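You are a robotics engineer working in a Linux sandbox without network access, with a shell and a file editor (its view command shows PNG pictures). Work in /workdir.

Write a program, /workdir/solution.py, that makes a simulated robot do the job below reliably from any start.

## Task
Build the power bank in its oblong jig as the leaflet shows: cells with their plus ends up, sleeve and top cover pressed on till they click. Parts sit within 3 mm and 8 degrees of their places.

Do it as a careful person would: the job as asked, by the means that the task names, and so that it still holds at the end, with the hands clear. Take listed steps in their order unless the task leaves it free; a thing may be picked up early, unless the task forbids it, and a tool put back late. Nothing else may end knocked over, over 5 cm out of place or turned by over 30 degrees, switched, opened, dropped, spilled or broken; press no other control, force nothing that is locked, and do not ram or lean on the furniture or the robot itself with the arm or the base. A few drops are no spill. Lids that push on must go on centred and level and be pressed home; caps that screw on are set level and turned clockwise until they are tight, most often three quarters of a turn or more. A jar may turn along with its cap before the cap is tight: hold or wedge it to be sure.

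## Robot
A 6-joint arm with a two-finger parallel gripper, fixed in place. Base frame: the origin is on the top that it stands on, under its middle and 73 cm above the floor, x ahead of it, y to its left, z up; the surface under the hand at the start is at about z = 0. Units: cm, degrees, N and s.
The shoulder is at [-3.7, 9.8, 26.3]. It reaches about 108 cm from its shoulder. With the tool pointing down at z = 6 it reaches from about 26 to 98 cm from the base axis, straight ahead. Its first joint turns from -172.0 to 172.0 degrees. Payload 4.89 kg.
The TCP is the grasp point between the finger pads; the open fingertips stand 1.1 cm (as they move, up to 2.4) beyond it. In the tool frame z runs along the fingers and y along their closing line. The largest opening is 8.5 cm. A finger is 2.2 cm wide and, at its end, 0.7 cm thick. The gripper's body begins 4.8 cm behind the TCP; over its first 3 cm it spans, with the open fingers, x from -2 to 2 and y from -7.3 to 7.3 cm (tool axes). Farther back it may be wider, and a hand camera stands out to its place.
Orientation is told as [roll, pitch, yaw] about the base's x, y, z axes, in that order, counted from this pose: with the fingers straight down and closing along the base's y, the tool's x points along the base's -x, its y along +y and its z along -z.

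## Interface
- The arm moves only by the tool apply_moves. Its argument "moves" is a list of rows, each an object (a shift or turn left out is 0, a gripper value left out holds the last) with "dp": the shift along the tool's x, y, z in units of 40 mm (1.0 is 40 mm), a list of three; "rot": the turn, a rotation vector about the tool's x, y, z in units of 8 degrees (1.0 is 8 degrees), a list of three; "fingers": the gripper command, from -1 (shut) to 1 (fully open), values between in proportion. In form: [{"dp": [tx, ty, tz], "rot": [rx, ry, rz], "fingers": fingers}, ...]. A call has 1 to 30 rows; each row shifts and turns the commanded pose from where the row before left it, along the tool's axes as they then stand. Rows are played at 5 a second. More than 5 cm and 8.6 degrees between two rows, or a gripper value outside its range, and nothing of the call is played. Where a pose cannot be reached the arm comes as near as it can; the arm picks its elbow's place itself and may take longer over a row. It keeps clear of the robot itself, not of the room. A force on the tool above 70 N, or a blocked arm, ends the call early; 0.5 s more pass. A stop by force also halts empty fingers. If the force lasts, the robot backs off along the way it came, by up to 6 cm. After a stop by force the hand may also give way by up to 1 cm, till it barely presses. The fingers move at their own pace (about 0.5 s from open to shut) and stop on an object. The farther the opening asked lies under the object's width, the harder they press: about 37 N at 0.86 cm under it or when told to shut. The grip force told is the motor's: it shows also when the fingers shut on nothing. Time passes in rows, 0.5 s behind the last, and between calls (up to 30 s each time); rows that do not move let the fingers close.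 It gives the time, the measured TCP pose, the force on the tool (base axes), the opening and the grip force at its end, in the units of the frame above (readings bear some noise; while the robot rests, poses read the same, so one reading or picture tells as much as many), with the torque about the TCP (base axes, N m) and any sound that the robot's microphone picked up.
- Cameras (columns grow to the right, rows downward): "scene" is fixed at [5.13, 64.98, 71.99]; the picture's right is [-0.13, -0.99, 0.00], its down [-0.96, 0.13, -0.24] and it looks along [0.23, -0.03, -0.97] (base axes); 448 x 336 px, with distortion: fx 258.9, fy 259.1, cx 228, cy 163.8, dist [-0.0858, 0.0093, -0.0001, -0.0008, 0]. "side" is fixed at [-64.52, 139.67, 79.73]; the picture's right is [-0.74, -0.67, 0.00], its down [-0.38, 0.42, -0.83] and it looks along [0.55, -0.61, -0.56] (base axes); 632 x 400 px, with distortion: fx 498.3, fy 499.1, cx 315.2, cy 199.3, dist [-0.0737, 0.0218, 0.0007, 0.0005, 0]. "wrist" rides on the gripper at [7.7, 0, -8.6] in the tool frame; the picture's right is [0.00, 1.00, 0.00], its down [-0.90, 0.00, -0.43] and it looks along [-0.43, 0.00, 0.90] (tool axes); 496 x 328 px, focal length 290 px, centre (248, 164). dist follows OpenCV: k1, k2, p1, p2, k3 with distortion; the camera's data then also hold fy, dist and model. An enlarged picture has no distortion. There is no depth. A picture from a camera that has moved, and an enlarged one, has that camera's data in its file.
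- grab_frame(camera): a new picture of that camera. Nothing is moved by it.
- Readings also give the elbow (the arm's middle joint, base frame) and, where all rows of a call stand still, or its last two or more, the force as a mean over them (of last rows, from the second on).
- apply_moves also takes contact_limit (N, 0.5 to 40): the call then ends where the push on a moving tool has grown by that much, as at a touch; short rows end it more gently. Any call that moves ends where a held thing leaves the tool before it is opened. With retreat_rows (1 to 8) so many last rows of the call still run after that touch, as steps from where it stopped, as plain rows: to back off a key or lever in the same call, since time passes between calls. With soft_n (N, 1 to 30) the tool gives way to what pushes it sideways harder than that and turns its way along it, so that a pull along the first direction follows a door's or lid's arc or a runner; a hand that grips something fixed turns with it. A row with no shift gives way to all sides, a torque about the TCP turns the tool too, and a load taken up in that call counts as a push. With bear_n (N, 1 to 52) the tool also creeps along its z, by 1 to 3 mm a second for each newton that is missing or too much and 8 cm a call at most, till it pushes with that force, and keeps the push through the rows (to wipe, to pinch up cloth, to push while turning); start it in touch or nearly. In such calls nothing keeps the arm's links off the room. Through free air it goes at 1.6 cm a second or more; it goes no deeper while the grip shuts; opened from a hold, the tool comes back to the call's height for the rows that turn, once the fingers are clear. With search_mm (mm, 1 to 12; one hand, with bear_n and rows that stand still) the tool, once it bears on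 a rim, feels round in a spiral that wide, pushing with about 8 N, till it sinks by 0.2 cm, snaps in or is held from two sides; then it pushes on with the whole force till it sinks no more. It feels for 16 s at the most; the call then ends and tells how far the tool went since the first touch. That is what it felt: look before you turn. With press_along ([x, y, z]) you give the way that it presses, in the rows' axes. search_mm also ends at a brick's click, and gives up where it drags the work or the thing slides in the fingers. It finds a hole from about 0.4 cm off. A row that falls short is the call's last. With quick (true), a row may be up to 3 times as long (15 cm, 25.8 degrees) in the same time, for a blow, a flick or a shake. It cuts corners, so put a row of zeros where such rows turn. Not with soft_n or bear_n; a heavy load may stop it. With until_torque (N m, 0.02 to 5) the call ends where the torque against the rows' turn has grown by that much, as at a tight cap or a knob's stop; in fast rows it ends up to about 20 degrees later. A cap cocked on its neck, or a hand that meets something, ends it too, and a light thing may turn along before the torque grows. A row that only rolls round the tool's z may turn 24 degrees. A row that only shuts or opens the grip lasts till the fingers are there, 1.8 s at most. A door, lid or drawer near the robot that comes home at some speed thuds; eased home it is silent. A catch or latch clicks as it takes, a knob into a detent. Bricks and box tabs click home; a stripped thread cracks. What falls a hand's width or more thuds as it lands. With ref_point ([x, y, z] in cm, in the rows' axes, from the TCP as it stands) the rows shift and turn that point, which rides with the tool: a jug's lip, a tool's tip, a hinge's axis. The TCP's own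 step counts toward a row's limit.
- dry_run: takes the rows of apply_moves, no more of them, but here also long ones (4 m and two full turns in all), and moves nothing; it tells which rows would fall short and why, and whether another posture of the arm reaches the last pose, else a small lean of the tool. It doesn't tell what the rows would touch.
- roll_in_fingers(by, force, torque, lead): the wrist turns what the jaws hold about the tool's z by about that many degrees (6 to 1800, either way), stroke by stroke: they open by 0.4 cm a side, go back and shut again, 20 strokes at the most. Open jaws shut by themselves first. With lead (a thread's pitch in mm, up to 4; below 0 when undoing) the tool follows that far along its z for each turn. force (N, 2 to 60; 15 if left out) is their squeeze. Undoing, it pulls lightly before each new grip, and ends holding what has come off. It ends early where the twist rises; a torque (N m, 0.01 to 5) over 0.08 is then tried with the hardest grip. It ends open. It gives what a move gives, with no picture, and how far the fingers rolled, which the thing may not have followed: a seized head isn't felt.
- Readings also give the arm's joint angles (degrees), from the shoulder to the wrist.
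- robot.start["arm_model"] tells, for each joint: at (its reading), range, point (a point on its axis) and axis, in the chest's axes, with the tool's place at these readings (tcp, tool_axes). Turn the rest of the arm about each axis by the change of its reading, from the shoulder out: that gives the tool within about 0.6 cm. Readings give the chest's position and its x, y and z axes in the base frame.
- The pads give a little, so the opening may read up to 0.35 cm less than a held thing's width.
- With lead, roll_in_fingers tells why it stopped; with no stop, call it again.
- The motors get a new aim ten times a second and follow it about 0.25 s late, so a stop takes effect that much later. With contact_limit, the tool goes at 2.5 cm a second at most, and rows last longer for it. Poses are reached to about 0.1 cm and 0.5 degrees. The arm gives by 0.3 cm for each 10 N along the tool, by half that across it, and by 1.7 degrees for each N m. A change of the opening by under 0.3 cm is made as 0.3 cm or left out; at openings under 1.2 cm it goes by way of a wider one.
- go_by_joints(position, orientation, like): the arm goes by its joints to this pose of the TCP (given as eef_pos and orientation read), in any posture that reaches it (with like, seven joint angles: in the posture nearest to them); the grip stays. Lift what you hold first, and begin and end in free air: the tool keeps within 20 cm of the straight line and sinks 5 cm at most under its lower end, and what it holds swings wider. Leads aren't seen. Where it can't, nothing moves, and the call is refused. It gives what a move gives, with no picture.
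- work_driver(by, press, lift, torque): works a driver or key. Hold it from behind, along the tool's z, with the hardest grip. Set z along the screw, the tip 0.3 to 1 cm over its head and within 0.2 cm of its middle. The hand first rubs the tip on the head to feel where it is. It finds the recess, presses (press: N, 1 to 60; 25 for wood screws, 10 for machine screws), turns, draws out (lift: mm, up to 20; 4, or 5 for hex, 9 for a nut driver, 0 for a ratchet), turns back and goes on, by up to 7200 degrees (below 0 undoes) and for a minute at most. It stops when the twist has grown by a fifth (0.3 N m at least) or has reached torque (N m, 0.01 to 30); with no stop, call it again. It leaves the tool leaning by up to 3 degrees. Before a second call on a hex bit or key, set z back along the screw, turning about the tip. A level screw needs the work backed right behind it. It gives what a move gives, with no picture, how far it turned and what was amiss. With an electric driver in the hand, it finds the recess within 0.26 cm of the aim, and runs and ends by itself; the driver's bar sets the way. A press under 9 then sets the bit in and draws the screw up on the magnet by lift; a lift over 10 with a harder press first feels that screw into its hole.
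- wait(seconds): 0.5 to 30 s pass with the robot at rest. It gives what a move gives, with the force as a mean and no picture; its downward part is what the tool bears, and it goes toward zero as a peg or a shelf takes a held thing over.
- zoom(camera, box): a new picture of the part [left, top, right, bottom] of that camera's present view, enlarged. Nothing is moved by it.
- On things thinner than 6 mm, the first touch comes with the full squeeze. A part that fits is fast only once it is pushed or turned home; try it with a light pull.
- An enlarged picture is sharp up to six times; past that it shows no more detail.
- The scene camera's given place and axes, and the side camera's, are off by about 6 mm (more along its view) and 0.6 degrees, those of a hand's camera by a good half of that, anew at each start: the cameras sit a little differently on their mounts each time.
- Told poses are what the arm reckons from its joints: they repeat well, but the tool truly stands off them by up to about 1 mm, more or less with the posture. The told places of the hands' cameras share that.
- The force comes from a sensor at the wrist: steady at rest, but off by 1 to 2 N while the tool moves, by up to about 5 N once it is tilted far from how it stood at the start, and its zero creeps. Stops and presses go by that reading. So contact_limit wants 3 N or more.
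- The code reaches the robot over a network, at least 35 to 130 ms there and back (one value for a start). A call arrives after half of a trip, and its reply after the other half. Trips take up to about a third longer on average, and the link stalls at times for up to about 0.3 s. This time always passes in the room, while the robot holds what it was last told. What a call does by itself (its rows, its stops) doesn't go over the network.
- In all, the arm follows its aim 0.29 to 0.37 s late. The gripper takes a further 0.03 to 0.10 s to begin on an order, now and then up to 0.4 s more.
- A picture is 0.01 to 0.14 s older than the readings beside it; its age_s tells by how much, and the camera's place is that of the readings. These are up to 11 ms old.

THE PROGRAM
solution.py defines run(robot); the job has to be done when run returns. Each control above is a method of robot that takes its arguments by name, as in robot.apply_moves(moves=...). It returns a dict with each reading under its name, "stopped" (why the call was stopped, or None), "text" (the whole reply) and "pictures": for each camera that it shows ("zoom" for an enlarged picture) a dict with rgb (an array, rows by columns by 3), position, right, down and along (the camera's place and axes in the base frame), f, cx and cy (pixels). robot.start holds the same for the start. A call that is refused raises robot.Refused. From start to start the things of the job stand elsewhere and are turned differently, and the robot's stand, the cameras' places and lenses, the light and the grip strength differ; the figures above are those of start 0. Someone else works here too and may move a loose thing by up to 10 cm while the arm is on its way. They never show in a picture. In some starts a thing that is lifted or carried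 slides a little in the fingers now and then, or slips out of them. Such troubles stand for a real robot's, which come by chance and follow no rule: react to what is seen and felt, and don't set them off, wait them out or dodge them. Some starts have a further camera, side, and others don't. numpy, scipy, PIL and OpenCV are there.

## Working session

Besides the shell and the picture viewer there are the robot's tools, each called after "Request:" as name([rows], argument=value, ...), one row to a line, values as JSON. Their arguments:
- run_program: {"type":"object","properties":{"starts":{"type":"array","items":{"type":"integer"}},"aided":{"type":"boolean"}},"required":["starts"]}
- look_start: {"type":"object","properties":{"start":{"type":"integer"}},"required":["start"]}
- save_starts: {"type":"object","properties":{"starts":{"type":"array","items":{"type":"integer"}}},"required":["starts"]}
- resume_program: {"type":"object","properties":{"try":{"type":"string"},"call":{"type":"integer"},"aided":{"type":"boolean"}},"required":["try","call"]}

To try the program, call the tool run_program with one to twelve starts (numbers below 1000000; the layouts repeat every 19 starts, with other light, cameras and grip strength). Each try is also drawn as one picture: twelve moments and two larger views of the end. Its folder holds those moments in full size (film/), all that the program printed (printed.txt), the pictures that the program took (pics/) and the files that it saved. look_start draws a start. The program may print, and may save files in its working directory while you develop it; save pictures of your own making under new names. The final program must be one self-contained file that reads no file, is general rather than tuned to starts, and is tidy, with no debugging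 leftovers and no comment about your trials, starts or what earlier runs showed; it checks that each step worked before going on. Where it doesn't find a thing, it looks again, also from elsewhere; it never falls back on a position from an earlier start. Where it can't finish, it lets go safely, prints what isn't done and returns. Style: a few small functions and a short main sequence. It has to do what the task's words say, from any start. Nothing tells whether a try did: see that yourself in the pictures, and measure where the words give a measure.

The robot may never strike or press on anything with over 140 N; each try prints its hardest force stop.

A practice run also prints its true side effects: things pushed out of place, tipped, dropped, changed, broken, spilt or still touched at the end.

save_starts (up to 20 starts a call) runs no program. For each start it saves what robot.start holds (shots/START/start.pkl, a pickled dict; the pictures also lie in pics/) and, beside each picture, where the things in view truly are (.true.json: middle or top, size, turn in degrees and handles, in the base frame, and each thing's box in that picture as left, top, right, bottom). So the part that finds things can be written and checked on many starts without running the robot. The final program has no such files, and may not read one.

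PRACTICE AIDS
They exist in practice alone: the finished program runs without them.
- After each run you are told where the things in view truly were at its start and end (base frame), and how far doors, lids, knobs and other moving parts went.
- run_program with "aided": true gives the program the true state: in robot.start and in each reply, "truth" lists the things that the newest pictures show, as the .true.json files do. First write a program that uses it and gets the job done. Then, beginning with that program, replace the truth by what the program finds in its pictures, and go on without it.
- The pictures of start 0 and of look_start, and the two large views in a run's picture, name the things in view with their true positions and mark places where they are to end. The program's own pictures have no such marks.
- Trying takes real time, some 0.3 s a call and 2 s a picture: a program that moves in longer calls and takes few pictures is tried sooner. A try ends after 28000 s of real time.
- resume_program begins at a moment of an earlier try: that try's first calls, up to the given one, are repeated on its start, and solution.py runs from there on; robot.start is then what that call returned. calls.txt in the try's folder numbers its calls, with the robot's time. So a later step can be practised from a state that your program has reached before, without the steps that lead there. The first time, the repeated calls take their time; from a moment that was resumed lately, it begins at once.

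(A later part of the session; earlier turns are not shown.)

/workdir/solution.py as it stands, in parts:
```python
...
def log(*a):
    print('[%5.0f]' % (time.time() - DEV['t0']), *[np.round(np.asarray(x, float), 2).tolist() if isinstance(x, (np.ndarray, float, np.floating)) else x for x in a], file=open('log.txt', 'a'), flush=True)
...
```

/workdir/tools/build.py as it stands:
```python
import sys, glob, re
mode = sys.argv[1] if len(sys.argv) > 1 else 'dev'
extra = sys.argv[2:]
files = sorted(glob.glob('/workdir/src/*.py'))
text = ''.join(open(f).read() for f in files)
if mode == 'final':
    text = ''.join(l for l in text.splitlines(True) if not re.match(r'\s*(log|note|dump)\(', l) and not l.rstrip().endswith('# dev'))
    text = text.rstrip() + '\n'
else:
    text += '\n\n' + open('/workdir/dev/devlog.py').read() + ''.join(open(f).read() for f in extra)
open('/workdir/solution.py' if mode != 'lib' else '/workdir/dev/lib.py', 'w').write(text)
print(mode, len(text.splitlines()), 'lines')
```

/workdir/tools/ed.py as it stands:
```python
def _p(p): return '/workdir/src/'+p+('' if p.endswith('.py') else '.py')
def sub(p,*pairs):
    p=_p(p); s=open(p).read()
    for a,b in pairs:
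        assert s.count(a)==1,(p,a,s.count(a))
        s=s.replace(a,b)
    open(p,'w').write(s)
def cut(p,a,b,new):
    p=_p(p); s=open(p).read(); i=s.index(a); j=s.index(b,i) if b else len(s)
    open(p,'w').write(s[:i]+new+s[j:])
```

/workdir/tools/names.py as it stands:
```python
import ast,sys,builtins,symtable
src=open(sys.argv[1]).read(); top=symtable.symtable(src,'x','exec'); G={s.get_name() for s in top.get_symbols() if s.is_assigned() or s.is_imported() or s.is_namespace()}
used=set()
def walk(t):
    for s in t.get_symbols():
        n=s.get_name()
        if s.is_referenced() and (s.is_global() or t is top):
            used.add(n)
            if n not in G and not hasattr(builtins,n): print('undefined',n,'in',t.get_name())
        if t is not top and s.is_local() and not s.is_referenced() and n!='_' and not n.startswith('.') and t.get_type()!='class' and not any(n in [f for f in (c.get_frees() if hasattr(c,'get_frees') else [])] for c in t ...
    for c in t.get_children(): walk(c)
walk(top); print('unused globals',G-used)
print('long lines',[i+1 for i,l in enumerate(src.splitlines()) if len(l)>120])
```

Request:
run_program(starts=[93,205,203,214,220,230], aided=true)

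```text
start 93: the program ran to its end; ended at 344 s after 271 calls; force stops 0; side effects: none; picture: runs/036_start93/film.png
truly, at the start (base frame, cm): black bottom cap middle [66.3, -3.9, 0.9], turned -82.0 degrees; yellow cell spacer middle [81.4, 1.0, 1.1], turned 122.0 degrees; green round cell middle [57.9, 8.0, 3.3], turned -78.0 degrees; green round cell middle [59.4, 3.4, 3.3], turned -11.0 degrees; green round cell middle [71.6, 26.4, 3.3], turned -56.0 degrees; green round cell middle [77.4, 27.8, 3.3], turned 23.0 degrees; green round cell middle [65.4, 3.9, 3.3], turned -27.0 degrees; green round cell middle [66.3, 25.8, 3.3], turned 110.0 degrees; orange cell spacer middle [91.2, -3.4, 1.4], turned 178.0 degrees; blue contact plate middle [101.1, -2.4, 1.2], turned 3.0 degrees; green converter board middle [93.3, 17.8, 1.7], turned 117.0 degrees; red push cap middle [54.4, 25.4, 1.0], turned -175.0 degrees; white torch lens middle [88.4, 5.9, 0.9], turned -91.0 degrees; teal case sleeve middle [101.3, 29.9, 2.7], turned 172.0 degrees; black top cover middle [90.5, 24.6, 0.6], turned 97.0 degrees
truly, at the end (base frame, cm): black bottom cap middle [66.3, -3.9, 0.9], turned -82.0 degrees; yellow cell spacer middle [81.4, 1.0, 1.1], turned 122.0 degrees; green round cell middle [57.9, 8.0, 3.3], turned -78.0 degrees; green round cell middle [59.4, 3.4, 3.3], turned -11.0 degrees; green round cell middle [71.6, 26.4, 3.3], turned -56.0 degrees; green round cell middle [77.4, 27.8, 3.3], turned 23.0 degrees; green round cell middle [65.4, 3.9, 3.3], turned -27.0 degrees; green round cell middle [66.3, 25.8, 3.3], turned 110.0 degrees; orange cell spacer middle [91.2, -3.4, 1.4], turned 178.0 degrees; blue contact plate middle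 [101.1, -2.4, 1.2], turned 3.0 degrees; green converter board middle [93.3, 17.8, 1.7], turned 117.0 degrees; red push cap middle [54.4, 25.4, 1.0], turned -175.0 degrees; white torch lens middle [88.4, 5.9, 0.9], turned -91.0 degrees; teal case sleeve middle [101.3, 29.9, 2.7], turned 172.0 degrees; black top cover middle [90.5, 24.6, 0.6], turned 97.0 degrees; white spacer block middle [103.0, 10.0, 0.5], turned 0.0 degrees

start 205: the program ran to its end; ended at 335 s after 264 calls; force stops 0; side effects: none; picture: runs/036_start205/film.png
truly, at the start (base frame, cm): black bottom cap middle [46.2, -41.4, 0.9], turned -143.0 degrees; yellow cell spacer middle [36.8, -37.3, 1.1], turned -8.0 degrees; green round cell middle [66.6, -31.8, 3.3], turned -104.0 degrees; green round cell middle [57.5, -39.2, 3.3], turned 26.0 degrees; green round cell middle [58.9, -22.1, 3.3], turned -125.0 degrees; green round cell middle [47.7, -48.9, 3.3], turned 166.0 degrees; green round cell middle [58.3, -12.1, 3.3], turned 11.0 degrees; green round cell middle [60.3, -58.0, 3.3], turned -170.0 degrees; orange cell spacer middle [56.2, -52.7, 1.4], turned -161.0 degrees; blue contact plate middle [68.7, -73.0, 1.2], turned -55.0 degrees; green converter board middle [76.2, -38.9, 1.1], turned 107.0 degrees; red push cap middle [96.7, -47.5, 1.0], turned -55.0 degrees; white torch lens middle [47.4, -56.9, 0.9], turned -156.0 degrees; teal case sleeve middle [90.2, -61.1, 2.7], turned 167.0 degrees; black top cover middle [71.6, -57.3, 0.6], turned -78.0 degrees; leaflet middle [46.9, 15.8, 13.3], turned -45.0 degrees
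truly, at the end (base frame, cm): black bottom cap middle [46.2, -41.4, 0.9], turned -143.0 degrees; yellow cell spacer middle [36.8, -37.3, 1.1], turned -8.0 degrees; green round cell middle [66.6, -31.8, 3.3], turned -104.0 degrees; green round cell middle [57.5, -39.2, 3.3], turned 26.0 degrees; green round cell middle [58.9, -22.1, 3.3], turned -125.0 degrees; green round cell middle [47.7, -48.9, 3.3], turned 166.0 degrees; green round cell middle [58.3, -12.1, 3.3], turned 11.0 degrees; green round cell middle [60.3, -58.0, 3.3], turned -170.0 degrees; orange cell spacer middle [56.2, -52.7, 1.4], turned -161.0 degrees; blue contact plate middle [68.7, -73.0, 1.2], turned -55.0 degrees; green converter board middle [76.2, -38.9, 1.1], turned 107.0 degrees; red push cap middle [96.7, -47.5, 1.0], turned -55.0 degrees; white torch lens middle [47.4, -56.9, 0.9], turned -156.0 degrees; teal case sleeve middle [90.2, -61.1, 2.7], turned 167.0 degrees; black top cover middle [71.6, -57.3, 0.6], turned -78.0 degrees; white spacer block middle [79.9, -65.7, 0.5], turned -45.0 degrees

start 203: the program ran to its end; ended at 309 s after 261 calls; force stops 0; side effects: none; picture: runs/036_start203/film.png
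truly, at the start (base frame, cm): black bottom cap middle [50.9, -3.0, 0.9], turned 67.0 degrees; yellow cell spacer middle [41.1, -1.7, 1.1], turned -170.0 degrees; green round cell middle [64.8, 4.7, 3.3], turned -168.0 degrees; green round cell middle [56.8, 6.4, 3.3], turned 111.0 degrees; green round cell middle [59.2, 16.5, 3.3], turned -23.0 degrees; green round cell middle [64.4, -6.7, 3.3], turned -68.0 degrees; green round cell middle [39.3, 7.7, 3.3], turned 81.0 degrees; green round cell middle [64.3, 0.9, 3.3], turned -67.0 degrees; orange cell spacer middle [92.6, 0.8, 1.4], turned -86.0 degrees; blue contact plate middle [84.3, 11.6, 1.2], turned -19.0 degrees; green converter board middle [85.9, 2.5, 1.1], turned -95.0 degrees; red push cap middle [93.7, 23.6, 1.0], turned 51.0 degrees; white torch lens middle [103.6, 14.3, 0.9], turned 15.0 degrees; teal case sleeve middle [71.6, -0.6, 2.7], turned 89.0 degrees; black top cover middle [76.9, 26.0, 0.6], turned 171.0 degrees; leaflet middle [12.0, 44.4, 13.3], turned 0.0 degrees
truly, at the end (base frame, cm): black bottom cap middle [50.9, -3.0, 0.9], turned 67.0 degrees; yellow cell spacer middle [41.1, -1.7, 1.1], turned -170.0 degrees; green round cell middle [64.8, 4.7, 3.3], turned -168.0 degrees; green round cell middle [56.8, 6.4, 3.3], turned 111.0 degrees; green round cell middle [59.2, 16.5, 3.3], turned -23.0 degrees; green round cell middle [64.4, -6.7, 3.3], turned -68.0 degrees; green round cell middle [39.3, 7.7, 3.3], turned 81.0 degrees; green round cell middle [64.3, 0.9, 3.3], turned -67.0 degrees; orange cell spacer middle [92.6, 0.8, 1.4], turned -86.0 degrees; blue contact plate middle [84.3, 11.6, 1.2], turned -19.0 degrees; green converter board middle [85.9, 2.5, 1.1], turned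 -95.0 degrees; red push cap middle [93.7, 23.6, 1.0], turned 51.0 degrees; white torch lens middle [103.6, 14.3, 0.9], turned 15.0 degrees; teal case sleeve middle [71.6, -0.6, 2.7], turned 89.0 degrees; black top cover middle [76.9, 26.0, 0.6], turned 171.0 degrees; white spacer block middle [93.0, 10.0, 0.5], turned 0.0 degrees

start 214: the program ran to its end; ended at 322 s after 265 calls; force stops 0; side effects: none; picture: runs/036_start214/film.png
truly, at the start (base frame, cm): black bottom cap middle [78.3, -2.8, 0.9], turned -167.0 degrees; yellow cell spacer middle [35.0, 9.1, 1.1], turned 156.0 degrees; green round cell middle [60.4, 22.3, 3.3], turned -161.0 degrees; green round cell middle [60.2, 1.0, 3.3], turned -113.0 degrees; green round cell middle [48.1, 7.5, 3.3], turned -108.0 degrees; green round cell middle [49.0, 29.4, 3.3], turned 92.0 degrees; green round cell middle [41.1, -4.2, 3.3], turned 47.0 degrees; green round cell middle [52.7, -4.6, 3.3], turned 18.0 degrees; orange cell spacer middle [81.6, 5.2, 1.4], turned -12.0 degrees; blue contact plate middle [91.3, -5.5, 1.2], turned 14.0 degrees; green converter board middle [63.3, 7.2, 1.6], turned 157.0 degrees; red push cap middle [99.3, 20.2, 1.0], turned -44.0 degrees; white torch lens middle [98.9, 9.0, 0.9], turned 53.0 degrees; teal case sleeve middle [83.3, 23.6, 2.7], turned -24.0 degrees; black top cover middle [67.9, -2.6, 0.6], turned -61.0 degrees; wooden cell block middle [49.0, 17.0, 0.8], turned 0.0 degrees
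truly, at the end (base frame, cm): black bottom cap middle [78.3, -2.8, 0.9], turned -167.0 degrees; yellow cell spacer middle [35.0, 9.1, 1.1], turned 156.0 degrees; green round cell middle [60.4, 22.3, 3.3], turned -161.0 degrees; green round cell middle [60.2, 1.0, 3.3], turned -113.0 degrees; green round cell middle [48.1, 7.5, 3.3], turned -108.0 degrees; green round cell middle [49.0, 29.4, 3.3], turned 92.0 degrees; green round cell middle [41.1, -4.2, 3.3], turned 47.0 degrees; green round cell middle [52.7, -4.6, 3.3], turned 18.0 degrees; orange cell spacer middle [81.6, 5.2, 1.4], turned -12.0 degrees; blue contact plate middle [91.3, -5.5, 1.2], turned 14.0 degrees; green converter board middle [63.3, 7.2, 1.6], turned 157.0 degrees; red push cap middle [99.3, 20.2, 1.0], turned -44.0 degrees; white torch lens middle [98.9, 9.0, 0.9], turned 53.0 degrees; teal case sleeve middle [83.3, 23.6, 2.7], turned -24.0 degrees; black top cover middle [67.9, -2.6, 0.6], turned -61.0 degrees; wooden cell block middle [49.0, 17.0, 0.8], turned 0.0 degrees

start 220: the program ran to its end; ended at 324 s after 269 calls; force stops 0; side effects: none; picture: runs/036_start220/film.png
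truly, at the start (base frame, cm): black bottom cap middle [67.1, 1.5, 0.9], turned 176.0 degrees; yellow cell spacer middle [36.4, 22.6, 1.1], turned 51.0 degrees; green round cell middle [52.2, 27.0, 3.3], turned 99.0 degrees; green round cell middle [47.2, 4.2, 3.3], turned -113.0 degrees; green round cell middle [52.0, 8.8, 3.3], turned -10.0 degrees; green round cell middle [65.3, 25.6, 3.3], turned 84.0 degrees; green round cell middle [39.6, -1.7, 3.3], turned 67.0 degrees; green round cell middle [49.6, -6.1, 3.3], turned 33.0 degrees; orange cell spacer middle [96.6, 34.1, 1.4], turned 126.0 degrees; blue contact plate middle [101.0, 11.9, 1.2], turned 3.0 degrees; green converter board middle [73.0, 24.7, 1.1], turned 142.0 degrees; red push cap middle [74.1, 6.1, 1.0], turned -22.0 degrees; white torch lens middle [59.1, 24.8, 0.9], turned -53.0 degrees; teal case sleeve middle [85.1, 21.8, 2.7], turned -78.0 degrees; black top cover middle [84.6, 9.2, 0.6], turned 105.0 degrees
truly, at the end (base frame, cm): black bottom cap middle [67.1, 1.5, 0.9], turned 176.0 degrees; yellow cell spacer middle [36.4, 22.6, 1.1], turned 51.0 degrees; green round cell middle [52.2, 27.0, 3.3], turned 99.0 degrees; green round cell middle [47.2, 4.2, 3.3], turned -113.0 degrees; green round cell middle [52.0, 8.8, 3.3], turned -10.0 degrees; green round cell middle [65.3, 25.6, 3.3], turned 84.0 degrees; green round cell middle [39.6, -1.7, 3.3], turned 67.0 degrees; green round cell middle [49.6, -6.1, 3.3], turned 33.0 degrees; orange cell spacer middle [96.6, 34.1, 1.4], turned 126.0 degrees; blue contact plate middle [101.0, 11.9, 1.2], turned 3.0 degrees; green converter board middle [73.0, 24.7, 1.1], turned 142.0 degrees; red push cap middle [74.1, 6.1, 1.0], turned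 -22.0 degrees; white torch lens middle [59.1, 24.8, 0.9], turned -53.0 degrees; teal case sleeve middle [85.1, 21.8, 2.7], turned -78.0 degrees; black top cover middle [84.6, 9.2, 0.6], turned 105.0 degrees; yellow current meter middle [115.3, 28.0, 5.6], turned 0.0 degrees

start 230: the program ran to its end; ended at 363 s after 277 calls; force stops 0; side effects: none; picture: runs/036_start230/film.png
truly, at the start (base frame, cm): black bottom cap middle [62.4, -5.4, 0.9], turned -161.0 degrees; yellow cell spacer middle [49.5, 3.5, 1.1], turned 17.0 degrees; green round cell middle [67.2, 27.3, 3.3], turned 69.0 degrees; green round cell middle [72.0, 6.5, 3.3], turned -71.0 degrees; green round cell middle [61.8, 1.4, 3.3], turned -86.0 degrees; green round cell middle [69.4, -0.7, 3.3], turned 102.0 degrees; green round cell middle [90.5, 15.3, 3.3], turned 63.0 degrees; green round cell middle [47.2, 20.6, 3.3], turned -63.0 degrees; orange cell spacer middle [83.9, -2.5, 1.4], turned -140.0 degrees; blue contact plate middle [93.3, 4.9, 1.2], turned 18.0 degrees; green converter board middle [84.4, 6.8, 1.1], turned 51.0 degrees; red push cap middle [94.0, 17.5, 1.0], turned 170.0 degrees; white torch lens middle [101.0, 2.0, 0.9], turned 31.0 degrees; teal case sleeve middle [107.4, 18.2, 2.7], turned 68.0 degrees; black top cover middle [94.5, 25.3, 0.6], turned 7.0 degrees
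truly, at the end (base frame, cm): black bottom cap middle [62.4, -5.4, 0.9], turned -161.0 degrees; yellow cell spacer middle [49.5, 3.5, 1.1], turned 17.0 degrees; green round cell middle [67.2, 27.3, 3.3], turned 69.0 degrees; green round cell middle [72.0, 6.5, 3.3], turned -71.0 degrees; green round cell middle [61.8, 1.4, 3.3], turned -86.0 degrees; green round cell middle [69.4, -0.7, 3.3], turned 102.0 degrees; green round cell middle [90.5, 15.3, 3.3], turned 63.0 degrees; green round cell middle [47.2, 20.6, 3.3], turned -63.0 degrees; orange cell spacer middle [83.9, -2.5, 1.4], turned -140.0 degrees; blue contact plate middle [93.3, 4.9, 1.2], turned 18.0 degrees; green converter board middle [84.4, 6.8, 1.1], turned 51.0 degrees; red push cap middle [94.0, 17.5, 1.0], turned 170.0 degrees; white torch lens middle [101.0, 2.0, 0.9], turned 31.0 degrees; teal case sleeve middle [107.4, 18.2, 2.7], turned 68.0 degrees; black top cover middle [94.5, 25.3, 0.6], turned 7.0 degrees; white spacer block middle [93.3, 4.9, 0.5], turned 18.0 degrees
```

```bash
cd /workdir && cp tmp/solution_v8_final.py solution.py; grep -H -E "TINT|missing" runs/036_*/log.txt | sed -E 's/runs.036_start([0-9]+).log.txt:\[ *[0-9]+\] (TINT )?/\1 /' | sort -k2,3 -s; grep -H -E "admit" runs/036_*/log.txt | cut -c1-90
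```

```text
203 board | sup 0.9 like 0.97 [-0.1, -0.17, 4.65] | far 0.98 [-0.12, -0.2, 4.68]
205 board | sup 0.97 like 0.98 [-0.13, -0.22, 4.53] | far 0.94 [-0.08, -0.18, 4.75]
214 board | sup 0.89 like 0.88 [-0.23, -0.19, 4.29] | far 0.99 [-0.18, -0.17, 4.65]
220 board | sup 0.95 like 0.99 [-0.14, -0.2, 4.51] | far 0.98 [-0.1, -0.17, 4.63]
230 board | sup 0.97 like 0.98 [-0.14, -0.18, 4.71] | far 0.88 [-0.07, -0.14, 4.84]
93 board | sup 0.97 like 0.79 [-0.15, -0.15, 5.02] | far 0.9 [-0.13, -0.13, 4.85]
203 bottom cap | sup 0.96 like 0.98 [0.02, -0.02, 4.43] | far 1.0 [0.02, -0.0, 4.28]
205 bottom cap | sup 0.94 like 0.98 [0.02, -0.02, 4.19] | far 0.9 [0.02, -0.02, 4.58]
214 bottom cap | sup 0.97 like 0.84 [0.01, 0.01, 3.93] | far 1.0 [0.01, 0.01, 4.28]
220 bottom cap | sup 0.95 like 0.94 [0.02, -0.01, 4.51] | far 0.94 [0.02, -0.02, 4.52]
230 bottom cap | sup 0.96 like 0.92 [0.04, 0.0, 4.56] | far 0.98 [0.03, -0.0, 4.42]
93 bottom cap | sup 0.95 like 0.73 [-0.02, -0.01, 4.8] | far 0.98 [-0.02, -0.0, 4.42]
203 cell | sup 0.93 like 0.9 [0.02, -0.06, 5.55] | far 0.97 [0.03, -0.06, 5.32]
205 cell | sup 0.92 like 0.96 [0.03, -0.07, 5.4] | far 0.97 [0.01, -0.05, 5.38]
214 cell | sup 0.9 like 0.95 [0.01, -0.03, 5.44] | far 0.95 [0.01, -0.02, 5.41]
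220 cell | sup 0.92 like 0.96 [0.02, -0.04, 5.39] | far 0.96 [0.01, -0.05, 5.38]
230 cell | sup 0.94 like 0.87 [0.0, -0.02, 5.59] | far 0.97 [0.01, -0.05, 5.27]
93 cell | sup 0.85 like 0.89 [-0.0, -0.02, 5.56] | far 0.96 [0.0, -0.04, 5.39]
203 contact plate | sup 1.0 like 0.97 [-0.22, 0.41, 4.81] | far 0.79 [-0.07, 0.19, 5.13]
205 contact plate | sup 0.95 like 0.99 [-0.18, 0.35, 4.95] | far 0.97 [-0.13, 0.3, 4.96]
214 contact plate | sup 1.0 like 0.93 [-0.22, 0.43, 4.67] | far 1.0 [-0.17, 0.35, 4.83]
220 contact plate | sup 1.0 like 0.95 [-0.24, 0.43, 4.95] | far 0.98 [-0.14, 0.29, 4.89]
230 contact plate | sup 0.99 like 0.95 [-0.15, 0.34, 5.06] | far 0.81 [-0.07, 0.21, 5.13]
93 contact plate | sup 1.0 like 0.85 [-0.26, 0.36, 5.17] | far 0.94 [-0.16, 0.31, 5.06]
203 lens | sup 0.85 like 0.99 [0.03, -0.05, 5.49] | far 0.98 [0.03, -0.07, 5.49]
205 lens | sup 0.95 like 0.97 [0.01, -0.03, 5.61] | far 0.97 [0.03, -0.06, 5.55]
214 lens | sup 0.89 like 0.99 [0.02, -0.03, 5.45] | far 0.97 [0.0, -0.02, 5.6]
220 lens | sup 0.92 like 0.97 [0.02, -0.04, 5.57] | far 0.99 [0.01, -0.03, 5.5]
230 lens | sup 0.81 like 0.98 [0.0, -0.0, 5.58] | far 1.0 [0.01, -0.01, 5.48]
93 lens | sup 0.79 like 0.97 [0.0, -0.02, 5.61] | far 1.0 [-0.0, -0.01, 5.44]
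203 missing []
205 missing []
214 missing []
220 missing []
230 missing []
93 missing []
203 orange spacer | sup 0.93 like 0.93 [0.51, -0.4, 4.98] | far 0.97 [0.56, -0.56, 4.97]
205 orange spacer | sup 0.98 like 0.98 [0.54, -0.5, 5.04] | far 0.97 [0.52, -0.46, 5.05]
214 orange spacer | sup 0.97 like 0.93 [0.53, -0.42, 4.92] | far 0.98 [0.53, -0.49, 5.02]
220 orange spacer | sup 0.99 like 0.93 [0.58, -0.58, 4.87] | far 0.83 [0.61, -0.69, 4.84]
230 orange spacer | sup 0.98 like 0.75 [0.36, -0.34, 5.24] | far 0.98 [0.46, -0.48, 5.07]
93 orange spacer | sup 0.99 like 0.43 [0.19, -0.27, 5.42] | far 0.94 [0.41, -0.47, 5.12]
203 push cap | sup 0.95 like 1.0 [0.78, -0.07, 4.77] | far 0.99 [0.75, -0.07, 4.85]
205 push cap | sup 0.94 like 0.71 [1.06, -0.12, 4.68] | far 0.9 [0.89, -0.19, 4.82]
214 push cap | sup 0.75 like 0.99 [0.77, -0.04, 4.78] | far 0.96 [0.71, -0.03, 4.88]
220 push cap | sup 0.97 like 0.98 [0.85, -0.06, 4.82] | far 0.99 [0.8, -0.06, 4.87]
230 push cap | sup 0.96 like 0.98 [0.79, -0.07, 4.91] | far 0.68 [0.51, -0.05, 5.06]
93 push cap | sup 0.95 like 0.83 [0.68, -0.06, 5.13] | far 0.97 [0.71, -0.04, 4.79]
203 sleeve | sup 0.97 like 0.91 [-0.96, 0.04, 4.88] | far 0.98 [-0.9, 0.04, 4.76]
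205 sleeve | sup 0.87 like 0.99 [-0.87, 0.03, 4.77] | far 0.78 [-0.91, 0.02, 5.14]
214 sleeve | sup 0.91 like 0.97 [-0.92, 0.06, 4.77] | far 0.89 [-0.97, 0.07, 4.91]
220 sleeve | sup 0.92 like 0.98 [-0.9, 0.07, 4.77] | far 0.93 [-0.94, 0.06, 4.87]
230 sleeve | sup 0.82 like 0.92 [-0.88, 0.04, 4.95] | far 0.75 [-0.83, 0.01, 5.18]
93 sleeve | sup 0.8 like 0.98 [-0.85, 0.1, 4.74] | far 0.97 [-0.92, 0.06, 4.75]
203 top cover | sup 0.98 like 0.98 [0.02, -0.01, 4.33] | far 0.98 [0.02, -0.02, 4.57]
205 top cover | sup 0.98 like 0.99 [0.03, -0.03, 4.52] | far 0.91 [0.02, -0.03, 4.72]
214 top cover | sup 0.94 like 0.97 [0.01, 0.02, 4.3] | far 0.99 [0.0, 0.02, 4.52]
220 top cover | sup 0.99 like 0.97 [0.02, 0.0, 4.61] | far 0.99 [0.01, -0.0, 4.53]
230 top cover | sup 0.98 like 0.92 [0.04, -0.02, 4.69] | far 0.99 [0.03, -0.02, 4.54]
93 top cover | sup 0.98 like 0.81 [-0.02, 0.0, 4.86] | far 0.97 [-0.02, 0.0, 4.59]
203 yellow spacer | sup 0.91 like 0.97 [0.23, -1.06, 4.52] | far 0.91 [0.22, -0.9, 4.39]
205 yellow spacer | sup 0.93 like 0.84 [0.22, -1.19, 4.77] | far 0.98 [0.22, -0.95, 4.5]
214 yellow spacer | sup 0.95 like 0.99 [0.21, -1.04, 4.57] | far 0.93 [0.22, -0.92, 4.41]
220 yellow spacer | sup 0.95 like 0.93 [0.21, -1.12, 4.71] | far 0.92 [0.25, -1.12, 4.49]
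230 yellow spacer | sup 0.95 like 0.88 [0.24, -1.14, 4.77] | far 0.95 [0.25, -0.98, 4.42]
93 yellow spacer | sup 0.76 like 0.93 [0.12, -0.88, 5.16] | far 0.98 [0.1, -0.72, 5.09]
runs/036_start230/log.txt:[  309]   admit push cap 0.82 [94.01, 17.48, 0.07, 115.43, 0.0, 
```

```bash
cd /workdir && python3 - <<'EOF'
import sys; sys.path.insert(0, 'tools')
from ed import sub
sub('b_parts', ("[(0.48, -0.54, 5), (0.54, -0.42, 4.45)],", "[(0.48, -0.54, 5), (0.54, -0.42, 4.45), (0.25, -0.3, 5.4)],"),
    ("# A tint is log(red / green), log(blue / green) and log(brightness).\n",
     "# A tint is log(red / green), log(blue / green) and log(brightness); further ones are for other faces or for glare.\n"))
EOF
python3 tools/build.py final && python3 tools/names.py solution.py | grep -v "unused local"; diff tmp/solution_v8_final.py solution.py; rm -rf tmp/src_v9; cp -r src tmp/src_v9; cp solution.py tmp/solution_v9_final.py
```

```text
final 1350 lines
unused globals {'run'}
long lines []
126c126
< # A tint is log(red / green), log(blue / green) and log(brightness).
---
> # A tint is log(red / green), log(blue / green) and log(brightness); further ones are for other faces or for glare.
142c142
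< LOWER = Part('yellow spacer', [(0.2, -1, 4.6)],
---
> LOWER = Part('yellow spacer', [(0.2, -1, 4.6), (0.1, -0.75, 5.2)],
147c147
< UPPER = Part('orange spacer', [(0.48, -0.54, 5), (0.54, -0.42, 4.45)],
---
> UPPER = Part('orange spacer', [(0.48, -0.54, 5), (0.54, -0.42, 4.45), (0.25, -0.3, 5.4)],
```

Request:
run_program(starts=[302,304,307,309,314,318])

```text
start 302: the program ran to its end; ended at 1093 s after 737 calls; force stops 0; side effects: none; picture: runs/037_start302/film.png
truly, at the start (base frame, cm): black bottom cap middle [66.3, -3.9, 0.9], turned -82.0 degrees; yellow cell spacer middle [81.4, 1.0, 1.1], turned 122.0 degrees; green round cell middle [57.9, 8.0, 3.3], turned -78.0 degrees; green round cell middle [59.4, 3.4, 3.3], turned -11.0 degrees; green round cell middle [71.6, 26.4, 3.3], turned -56.0 degrees; green round cell middle [77.4, 27.8, 3.3], turned 23.0 degrees; green round cell middle [65.4, 3.9, 3.3], turned -27.0 degrees; green round cell middle [66.3, 25.8, 3.3], turned 110.0 degrees; orange cell spacer middle [91.2, -3.4, 1.4], turned 178.0 degrees; blue contact plate middle [101.1, -2.4, 1.2], turned 3.0 degrees; green converter board middle [93.3, 17.8, 1.7], turned 117.0 degrees; red push cap middle [54.4, 25.4, 1.0], turned -175.0 degrees; white torch lens middle [88.4, 5.9, 0.9], turned -91.0 degrees; teal case sleeve middle [101.3, 29.9, 2.7], turned 172.0 degrees; black top cover middle [90.5, 24.6, 0.6], turned 97.0 degrees; wooden cell block middle [59.0, 17.0, 0.8], turned 0.0 degrees
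truly, at the end (base frame, cm): black bottom cap middle [78.0, 14.5, 1.9], turned 0.0 degrees; yellow cell spacer middle [77.9, 14.5, 2.5], turned -180.0 degrees; green round cell middle [80.1, 13.4, 4.8], turned -75.0 degrees; green round cell middle [80.1, 15.5, 4.8], turned 0.0 degrees; green round cell middle [78.0, 15.5, 4.8], turned 16.0 degrees; green round cell middle [77.9, 13.4, 4.8], turned -69.0 degrees; green round cell middle [75.8, 15.5, 4.8], turned -22.0 degrees; green round cell middle [75.8, 13.4, 4.8], turned 102.0 degrees; orange cell spacer middle [78.0, 14.5, 8.3], turned 180.0 degrees; blue contact plate middle [78.0, 14.4, 8.5], turned 0.0 degrees; green converter board middle [78.0, 14.4, 9.8], turned 0.0 degrees; red push cap middle [80.1, 14.4, 10.2], turned -180.0 degrees; white torch lens middle [75.9, 14.4, 10.1], turned -84.0 degrees; teal case sleeve middle [78.0, 14.5, 6.3], turned -180.0 degrees; black top cover middle [78.0, 14.5, 10.5], turned 0.0 degrees; wooden cell block middle [59.0, 17.0, 0.8], turned 0.0 degrees
The power bank is built.

start 304: the program ran to its end; ended at 1413 s after 1102 calls; force stops 0; side effects: none; picture: runs/037_start304/film.png
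truly, at the start (base frame, cm): black bottom cap middle [24.3, 56.6, 0.9], turned -168.0 degrees; yellow cell spacer middle [-2.7, 95.9, 1.1], turned -141.0 degrees; green round cell middle [1.3, 87.6, 3.3], turned 132.0 degrees; green round cell middle [22.5, 75.6, 3.3], turned -137.0 degrees; green round cell middle [28.7, 94.7, 3.3], turned -94.0 degrees; green round cell middle [7.1, 81.8, 3.3], turned 154.0 degrees; green round cell middle [16.8, 52.0, 3.3], turned -45.0 degrees; green round cell middle [-2.6, 84.4, 3.3], turned -177.0 degrees; orange cell spacer middle [13.2, 28.9, 1.4], turned 1.0 degrees; blue contact plate middle [1.5, 42.0, 1.2], turned -90.0 degrees; green converter board middle [0.7, 74.9, 1.1], turned 145.0 degrees; red push cap middle [9.4, 94.8, 1.0], turned 53.0 degrees; white torch lens middle [28.9, 41.8, 0.9], turned 176.0 degrees; teal case sleeve middle [-4.5, 50.1, 2.7], turned 170.0 degrees; black top cover middle [5.7, 53.2, 0.6], turned 113.0 degrees; yellow current meter middle [28.0, 19.7, 5.6], turned -90.0 degrees
truly, at the end (base frame, cm): black bottom cap middle [14.5, 67.0, 1.9], turned -90.0 degrees; yellow cell spacer middle [14.5, 67.0, 2.5], turned -90.0 degrees; green round cell middle [13.5, 64.9, 4.8], turned 131.0 degrees; green round cell middle [13.4, 67.0, 4.8], turned 137.0 degrees; green round cell middle [15.6, 64.9, 4.8], turned -35.0 degrees; green round cell middle [13.5, 69.1, 4.8], turned 178.0 degrees; green round cell middle [15.5, 67.0, 4.8], turned -81.0 degrees; green round cell middle [15.6, 69.1, 4.8], turned 179.0 degrees; orange cell spacer middle [14.5, 67.0, 8.3], turned 90.0 degrees; blue contact plate middle [14.5, 67.0, 8.5], turned -90.0 degrees; green converter board middle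 [14.5, 67.0, 9.8], turned -90.0 degrees; red push cap middle [14.5, 64.9, 10.2], turned 63.0 degrees; white torch lens middle [14.5, 69.1, 10.1], turned -141.0 degrees; teal case sleeve middle [14.5, 67.0, 6.3], turned 90.0 degrees; black top cover middle [14.5, 67.0, 10.5], turned 90.0 degrees; leaflet middle [45.5, 69.9, 13.3], turned -80.0 degrees
The power bank is built.

start 307: the program ran to its end; ended at 1133 s after 757 calls; force stops 0; side effects: none; picture: runs/037_start307/film.png
truly, at the start (base frame, cm): black bottom cap middle [43.4, -41.5, 0.9], turned 118.0 degrees; yellow cell spacer middle [58.5, -16.1, 1.1], turned -58.0 degrees; green round cell middle [37.1, -45.8, 3.3], turned 2.0 degrees; green round cell middle [65.6, -27.8, 3.3], turned 118.0 degrees; green round cell middle [79.5, -42.4, 3.3], turned 121.0 degrees; green round cell middle [41.7, -28.7, 3.3], turned -30.0 degrees; green round cell middle [50.9, -52.0, 3.3], turned -139.0 degrees; green round cell middle [53.8, -46.3, 3.3], turned 139.0 degrees; orange cell spacer middle [60.8, -55.4, 1.4], turned 43.0 degrees; blue contact plate middle [76.8, -74.6, 1.2], turned -24.0 degrees; green converter board middle [84.6, -55.6, 1.1], turned -171.0 degrees; red push cap middle [68.1, -71.6, 1.0], turned -172.0 degrees; white torch lens middle [50.8, -57.6, 0.9], turned 45.0 degrees; teal case sleeve middle [100.0, -48.0, 2.7], turned 39.0 degrees; black top cover middle [70.3, -61.8, 0.6], turned -172.0 degrees; leaflet middle [46.9, 15.8, 13.3], turned -45.0 degrees
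truly, at the end (base frame, cm): black bottom cap middle [65.5, -44.9, 1.9], turned 135.0 degrees; yellow cell spacer middle [65.4, -44.9, 2.5], turned -45.0 degrees; green round cell middle [66.2, -47.1, 4.8], turned 14.0 degrees; green round cell middle [64.7, -42.6, 4.8], turned 108.0 degrees; green round cell middle [66.2, -44.1, 4.8], turned 25.0 degrees; green round cell middle [67.7, -45.6, 4.8], turned -23.0 degrees; green round cell middle [63.2, -44.1, 4.8], turned -125.0 degrees; green round cell middle [64.7, -45.6, 4.8], turned 82.0 degrees; orange cell spacer middle [65.5, -44.9, 8.3], turned -45.0 degrees; blue contact plate middle [65.5, -44.9, 8.5], turned -46.0 degrees; green converter board middle [65.5, -44.9, 9.8], turned -46.0 degrees; red push cap middle [67.0, -46.4, 10.2], turned -166.0 degrees; white torch lens middle [64.0, -43.4, 10.1], turned 70.0 degrees; teal case sleeve middle [65.5, -44.9, 6.3], turned 135.0 degrees; black top cover middle [65.5, -44.9, 10.5], turned 135.0 degrees; wooden cell block middle [53.8, -29.7, 0.8], turned -45.0 degrees
The power bank is built.

start 309: the program ran to its end; ended at 1306 s after 926 calls; force stops 0; side effects: none; picture: runs/037_start309/film.png
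truly, at the start (base frame, cm): black bottom cap middle [78.3, -2.8, 0.9], turned -167.0 degrees; yellow cell spacer middle [35.0, 9.1, 1.1], turned 156.0 degrees; green round cell middle [60.4, 22.3, 3.3], turned -161.0 degrees; green round cell middle [60.2, 1.0, 3.3], turned -113.0 degrees; green round cell middle [48.1, 7.5, 3.3], turned -108.0 degrees; green round cell middle [49.0, 29.4, 3.3], turned 92.0 degrees; green round cell middle [41.1, -4.2, 3.3], turned 47.0 degrees; green round cell middle [52.7, -4.6, 3.3], turned 18.0 degrees; orange cell spacer middle [81.6, 5.2, 1.4], turned -12.0 degrees; blue contact plate middle [91.3, -5.5, 1.2], turned 14.0 degrees; green converter board middle [63.3, 7.2, 1.6], turned 157.0 degrees; red push cap middle [99.3, 20.2, 1.0], turned -44.0 degrees; white torch lens middle [98.9, 9.0, 0.9], turned 53.0 degrees; teal case sleeve middle [83.3, 23.6, 2.7], turned -24.0 degrees; black top cover middle [67.9, -2.6, 0.6], turned -61.0 degrees; wooden cell block middle [49.0, 17.0, 0.8], turned 0.0 degrees
truly, at the end (base frame, cm): black bottom cap middle [68.0, 14.5, 1.9], turned 180.0 degrees; yellow cell spacer middle [68.0, 14.5, 2.5], turned -180.0 degrees; green round cell middle [68.0, 13.5, 4.8], turned 113.0 degrees; green round cell middle [68.0, 15.6, 4.8], turned -13.0 degrees; green round cell middle [70.1, 15.6, 4.8], turned -90.0 degrees; green round cell middle [65.9, 13.5, 4.8], turned 79.0 degrees; green round cell middle [70.1, 13.5, 4.8], turned 5.0 degrees; green round cell middle [65.9, 15.6, 4.8], turned 46.0 degrees; orange cell spacer middle [68.0, 14.6, 8.3], turned 0.0 degrees; blue contact plate middle [68.1, 14.5, 8.5], turned 0.0 degrees; green converter board middle [68.1, 14.5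, 9.8], turned 0.0 degrees; red push cap middle [70.2, 14.5, 10.2], turned -47.0 degrees; white torch lens middle [66.0, 14.5, 10.1], turned 57.0 degrees; teal case sleeve middle [68.0, 14.5, 6.3], turned 180.0 degrees; black top cover middle [68.0, 14.5, 10.5], turned 0.0 degrees; leaflet middle [74.4, 43.2, 13.3], turned -6.0 degrees
The power bank is built.

start 314: the program ran to its end; ended at 1857 s after 1534 calls; force stops 0; side effects: none; picture: runs/037_start314/film.png
truly, at the start (base frame, cm): black bottom cap middle [66.5, -2.9, 0.9], turned 122.0 degrees; yellow cell spacer middle [55.8, -4.3, 1.1], turned 17.0 degrees; green round cell middle [50.9, 2.5, 3.3], turned 164.0 degrees; green round cell middle [48.7, 12.3, 3.3], turned 100.0 degrees; green round cell middle [54.7, 26.6, 3.3], turned -126.0 degrees; green round cell middle [59.6, 7.3, 3.3], turned 23.0 degrees; green round cell middle [79.4, 24.2, 3.3], turned 131.0 degrees; green round cell middle [61.1, 26.7, 3.3], turned 73.0 degrees; orange cell spacer middle [90.2, 9.8, 1.4], turned -11.0 degrees; blue contact plate middle [100.9, -3.7, 1.2], turned -22.0 degrees; green converter board middle [101.3, 34.5, 1.1], turned 104.0 degrees; red push cap middle [68.7, 16.9, 1.0], turned 174.0 degrees; white torch lens middle [71.7, 6.1, 0.9], turned 85.0 degrees; teal case sleeve middle [86.1, -1.0, 2.7], turned -142.0 degrees; black top cover middle [89.6, 24.4, 0.6], turned 37.0 degrees; wooden cell block middle [59.0, 17.0, 0.8], turned 0.0 degrees
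truly, at the end (base frame, cm): black bottom cap middle [78.0, 14.5, 1.9], turned -180.0 degrees; yellow cell spacer middle [77.9, 14.6, 2.5], turned 0.0 degrees; green round cell middle [80.1, 15.6, 4.8], turned -180.0 degrees; green round cell middle [80.1, 13.5, 4.8], turned 109.0 degrees; green round cell middle [75.8, 15.6, 4.8], turned -142.0 degrees; green round cell middle [77.9, 15.6, 4.8], turned 122.0 degrees; green round cell middle [77.9, 13.5, 4.8], turned 166.0 degrees; green round cell middle [75.8, 13.5, 4.8], turned 75.0 degrees; orange cell spacer middle [77.9, 14.6, 8.3], turned 0.0 degrees; blue contact plate middle [77.9, 14.6, 8.5], turned 0.0 degrees; green converter board middle [77.9, 14.6, 9.8], turned 0.0 degrees; red push cap middle [80.0, 14.6, 10.2], turned 177.0 degrees; white torch lens middle [75.8, 14.6, 10.1], turned 72.0 degrees; teal case sleeve middle [78.0, 14.5, 6.3], turned 0.0 degrees; black top cover middle [78.0, 14.5, 10.5], turned -180.0 degrees; wooden cell block middle [59.0, 17.0, 0.8], turned 0.0 degrees
The power bank is built.

start 318: the program ran to its end; ended at 1051 s after 720 calls; force stops 0; side effects: none; picture: runs/037_start318/film.png
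truly, at the start (base frame, cm): black bottom cap middle [34.4, -36.7, 0.9], turned 133.0 degrees; yellow cell spacer middle [23.6, -25.9, 1.1], turned -8.0 degrees; green round cell middle [59.7, -27.8, 3.3], turned 125.0 degrees; green round cell middle [48.8, -8.8, 3.3], turned 73.0 degrees; green round cell middle [38.3, -30.5, 3.3], turned 146.0 degrees; green round cell middle [33.7, -24.6, 3.3], turned -19.0 degrees; green round cell middle [67.2, -47.5, 3.3], turned -52.0 degrees; green round cell middle [65.4, -30.1, 3.3], turned 164.0 degrees; orange cell spacer middle [54.3, -56.3, 1.4], turned -64.0 degrees; blue contact plate middle [63.8, -68.9, 1.2], turned -20.0 degrees; green converter board middle [43.6, -48.9, 1.1], turned -141.0 degrees; red push cap middle [48.5, -35.2, 1.0], turned 56.0 degrees; white torch lens middle [74.3, -69.7, 0.9], turned -111.0 degrees; teal case sleeve middle [82.0, -48.1, 2.7], turned 20.0 degrees; black top cover middle [72.9, -40.5, 0.6], turned 11.0 degrees; leaflet middle [39.9, 22.9, 13.3], turned -45.0 degrees
truly, at the end (base frame, cm): black bottom cap middle [58.4, -37.7, 1.9], turned 135.0 degrees; yellow cell spacer middle [58.3, -37.7, 2.5], turned 135.0 degrees; green round cell middle [57.6, -38.5, 4.8], turned 75.0 degrees; green round cell middle [60.6, -38.5, 4.8], turned 67.0 degrees; green round cell middle [57.6, -35.5, 4.8], turned 157.0 degrees; green round cell middle [59.1, -40.0, 4.8], turned -9.0 degrees; green round cell middle [56.1, -37.0, 4.8], turned -45.0 degrees; green round cell middle [59.1, -36.9, 4.8], turned 67.0 degrees; orange cell spacer middle [58.3, -37.7, 8.3], turned -45.0 degrees; blue contact plate middle [58.3, -37.7, 8.5], turned -45.0 degrees; green converter board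 middle [58.3, -37.7, 9.8], turned -45.0 degrees; red push cap middle [59.8, -39.2, 10.2], turned 52.0 degrees; white torch lens middle [56.9, -36.2, 10.1], turned -108.0 degrees; teal case sleeve middle [58.4, -37.7, 6.3], turned 135.0 degrees; black top cover middle [58.4, -37.7, 10.5], turned 135.0 degrees; leaflet middle [83.4, -19.0, 13.3], turned -30.0 degrees
The power bank is built.
```

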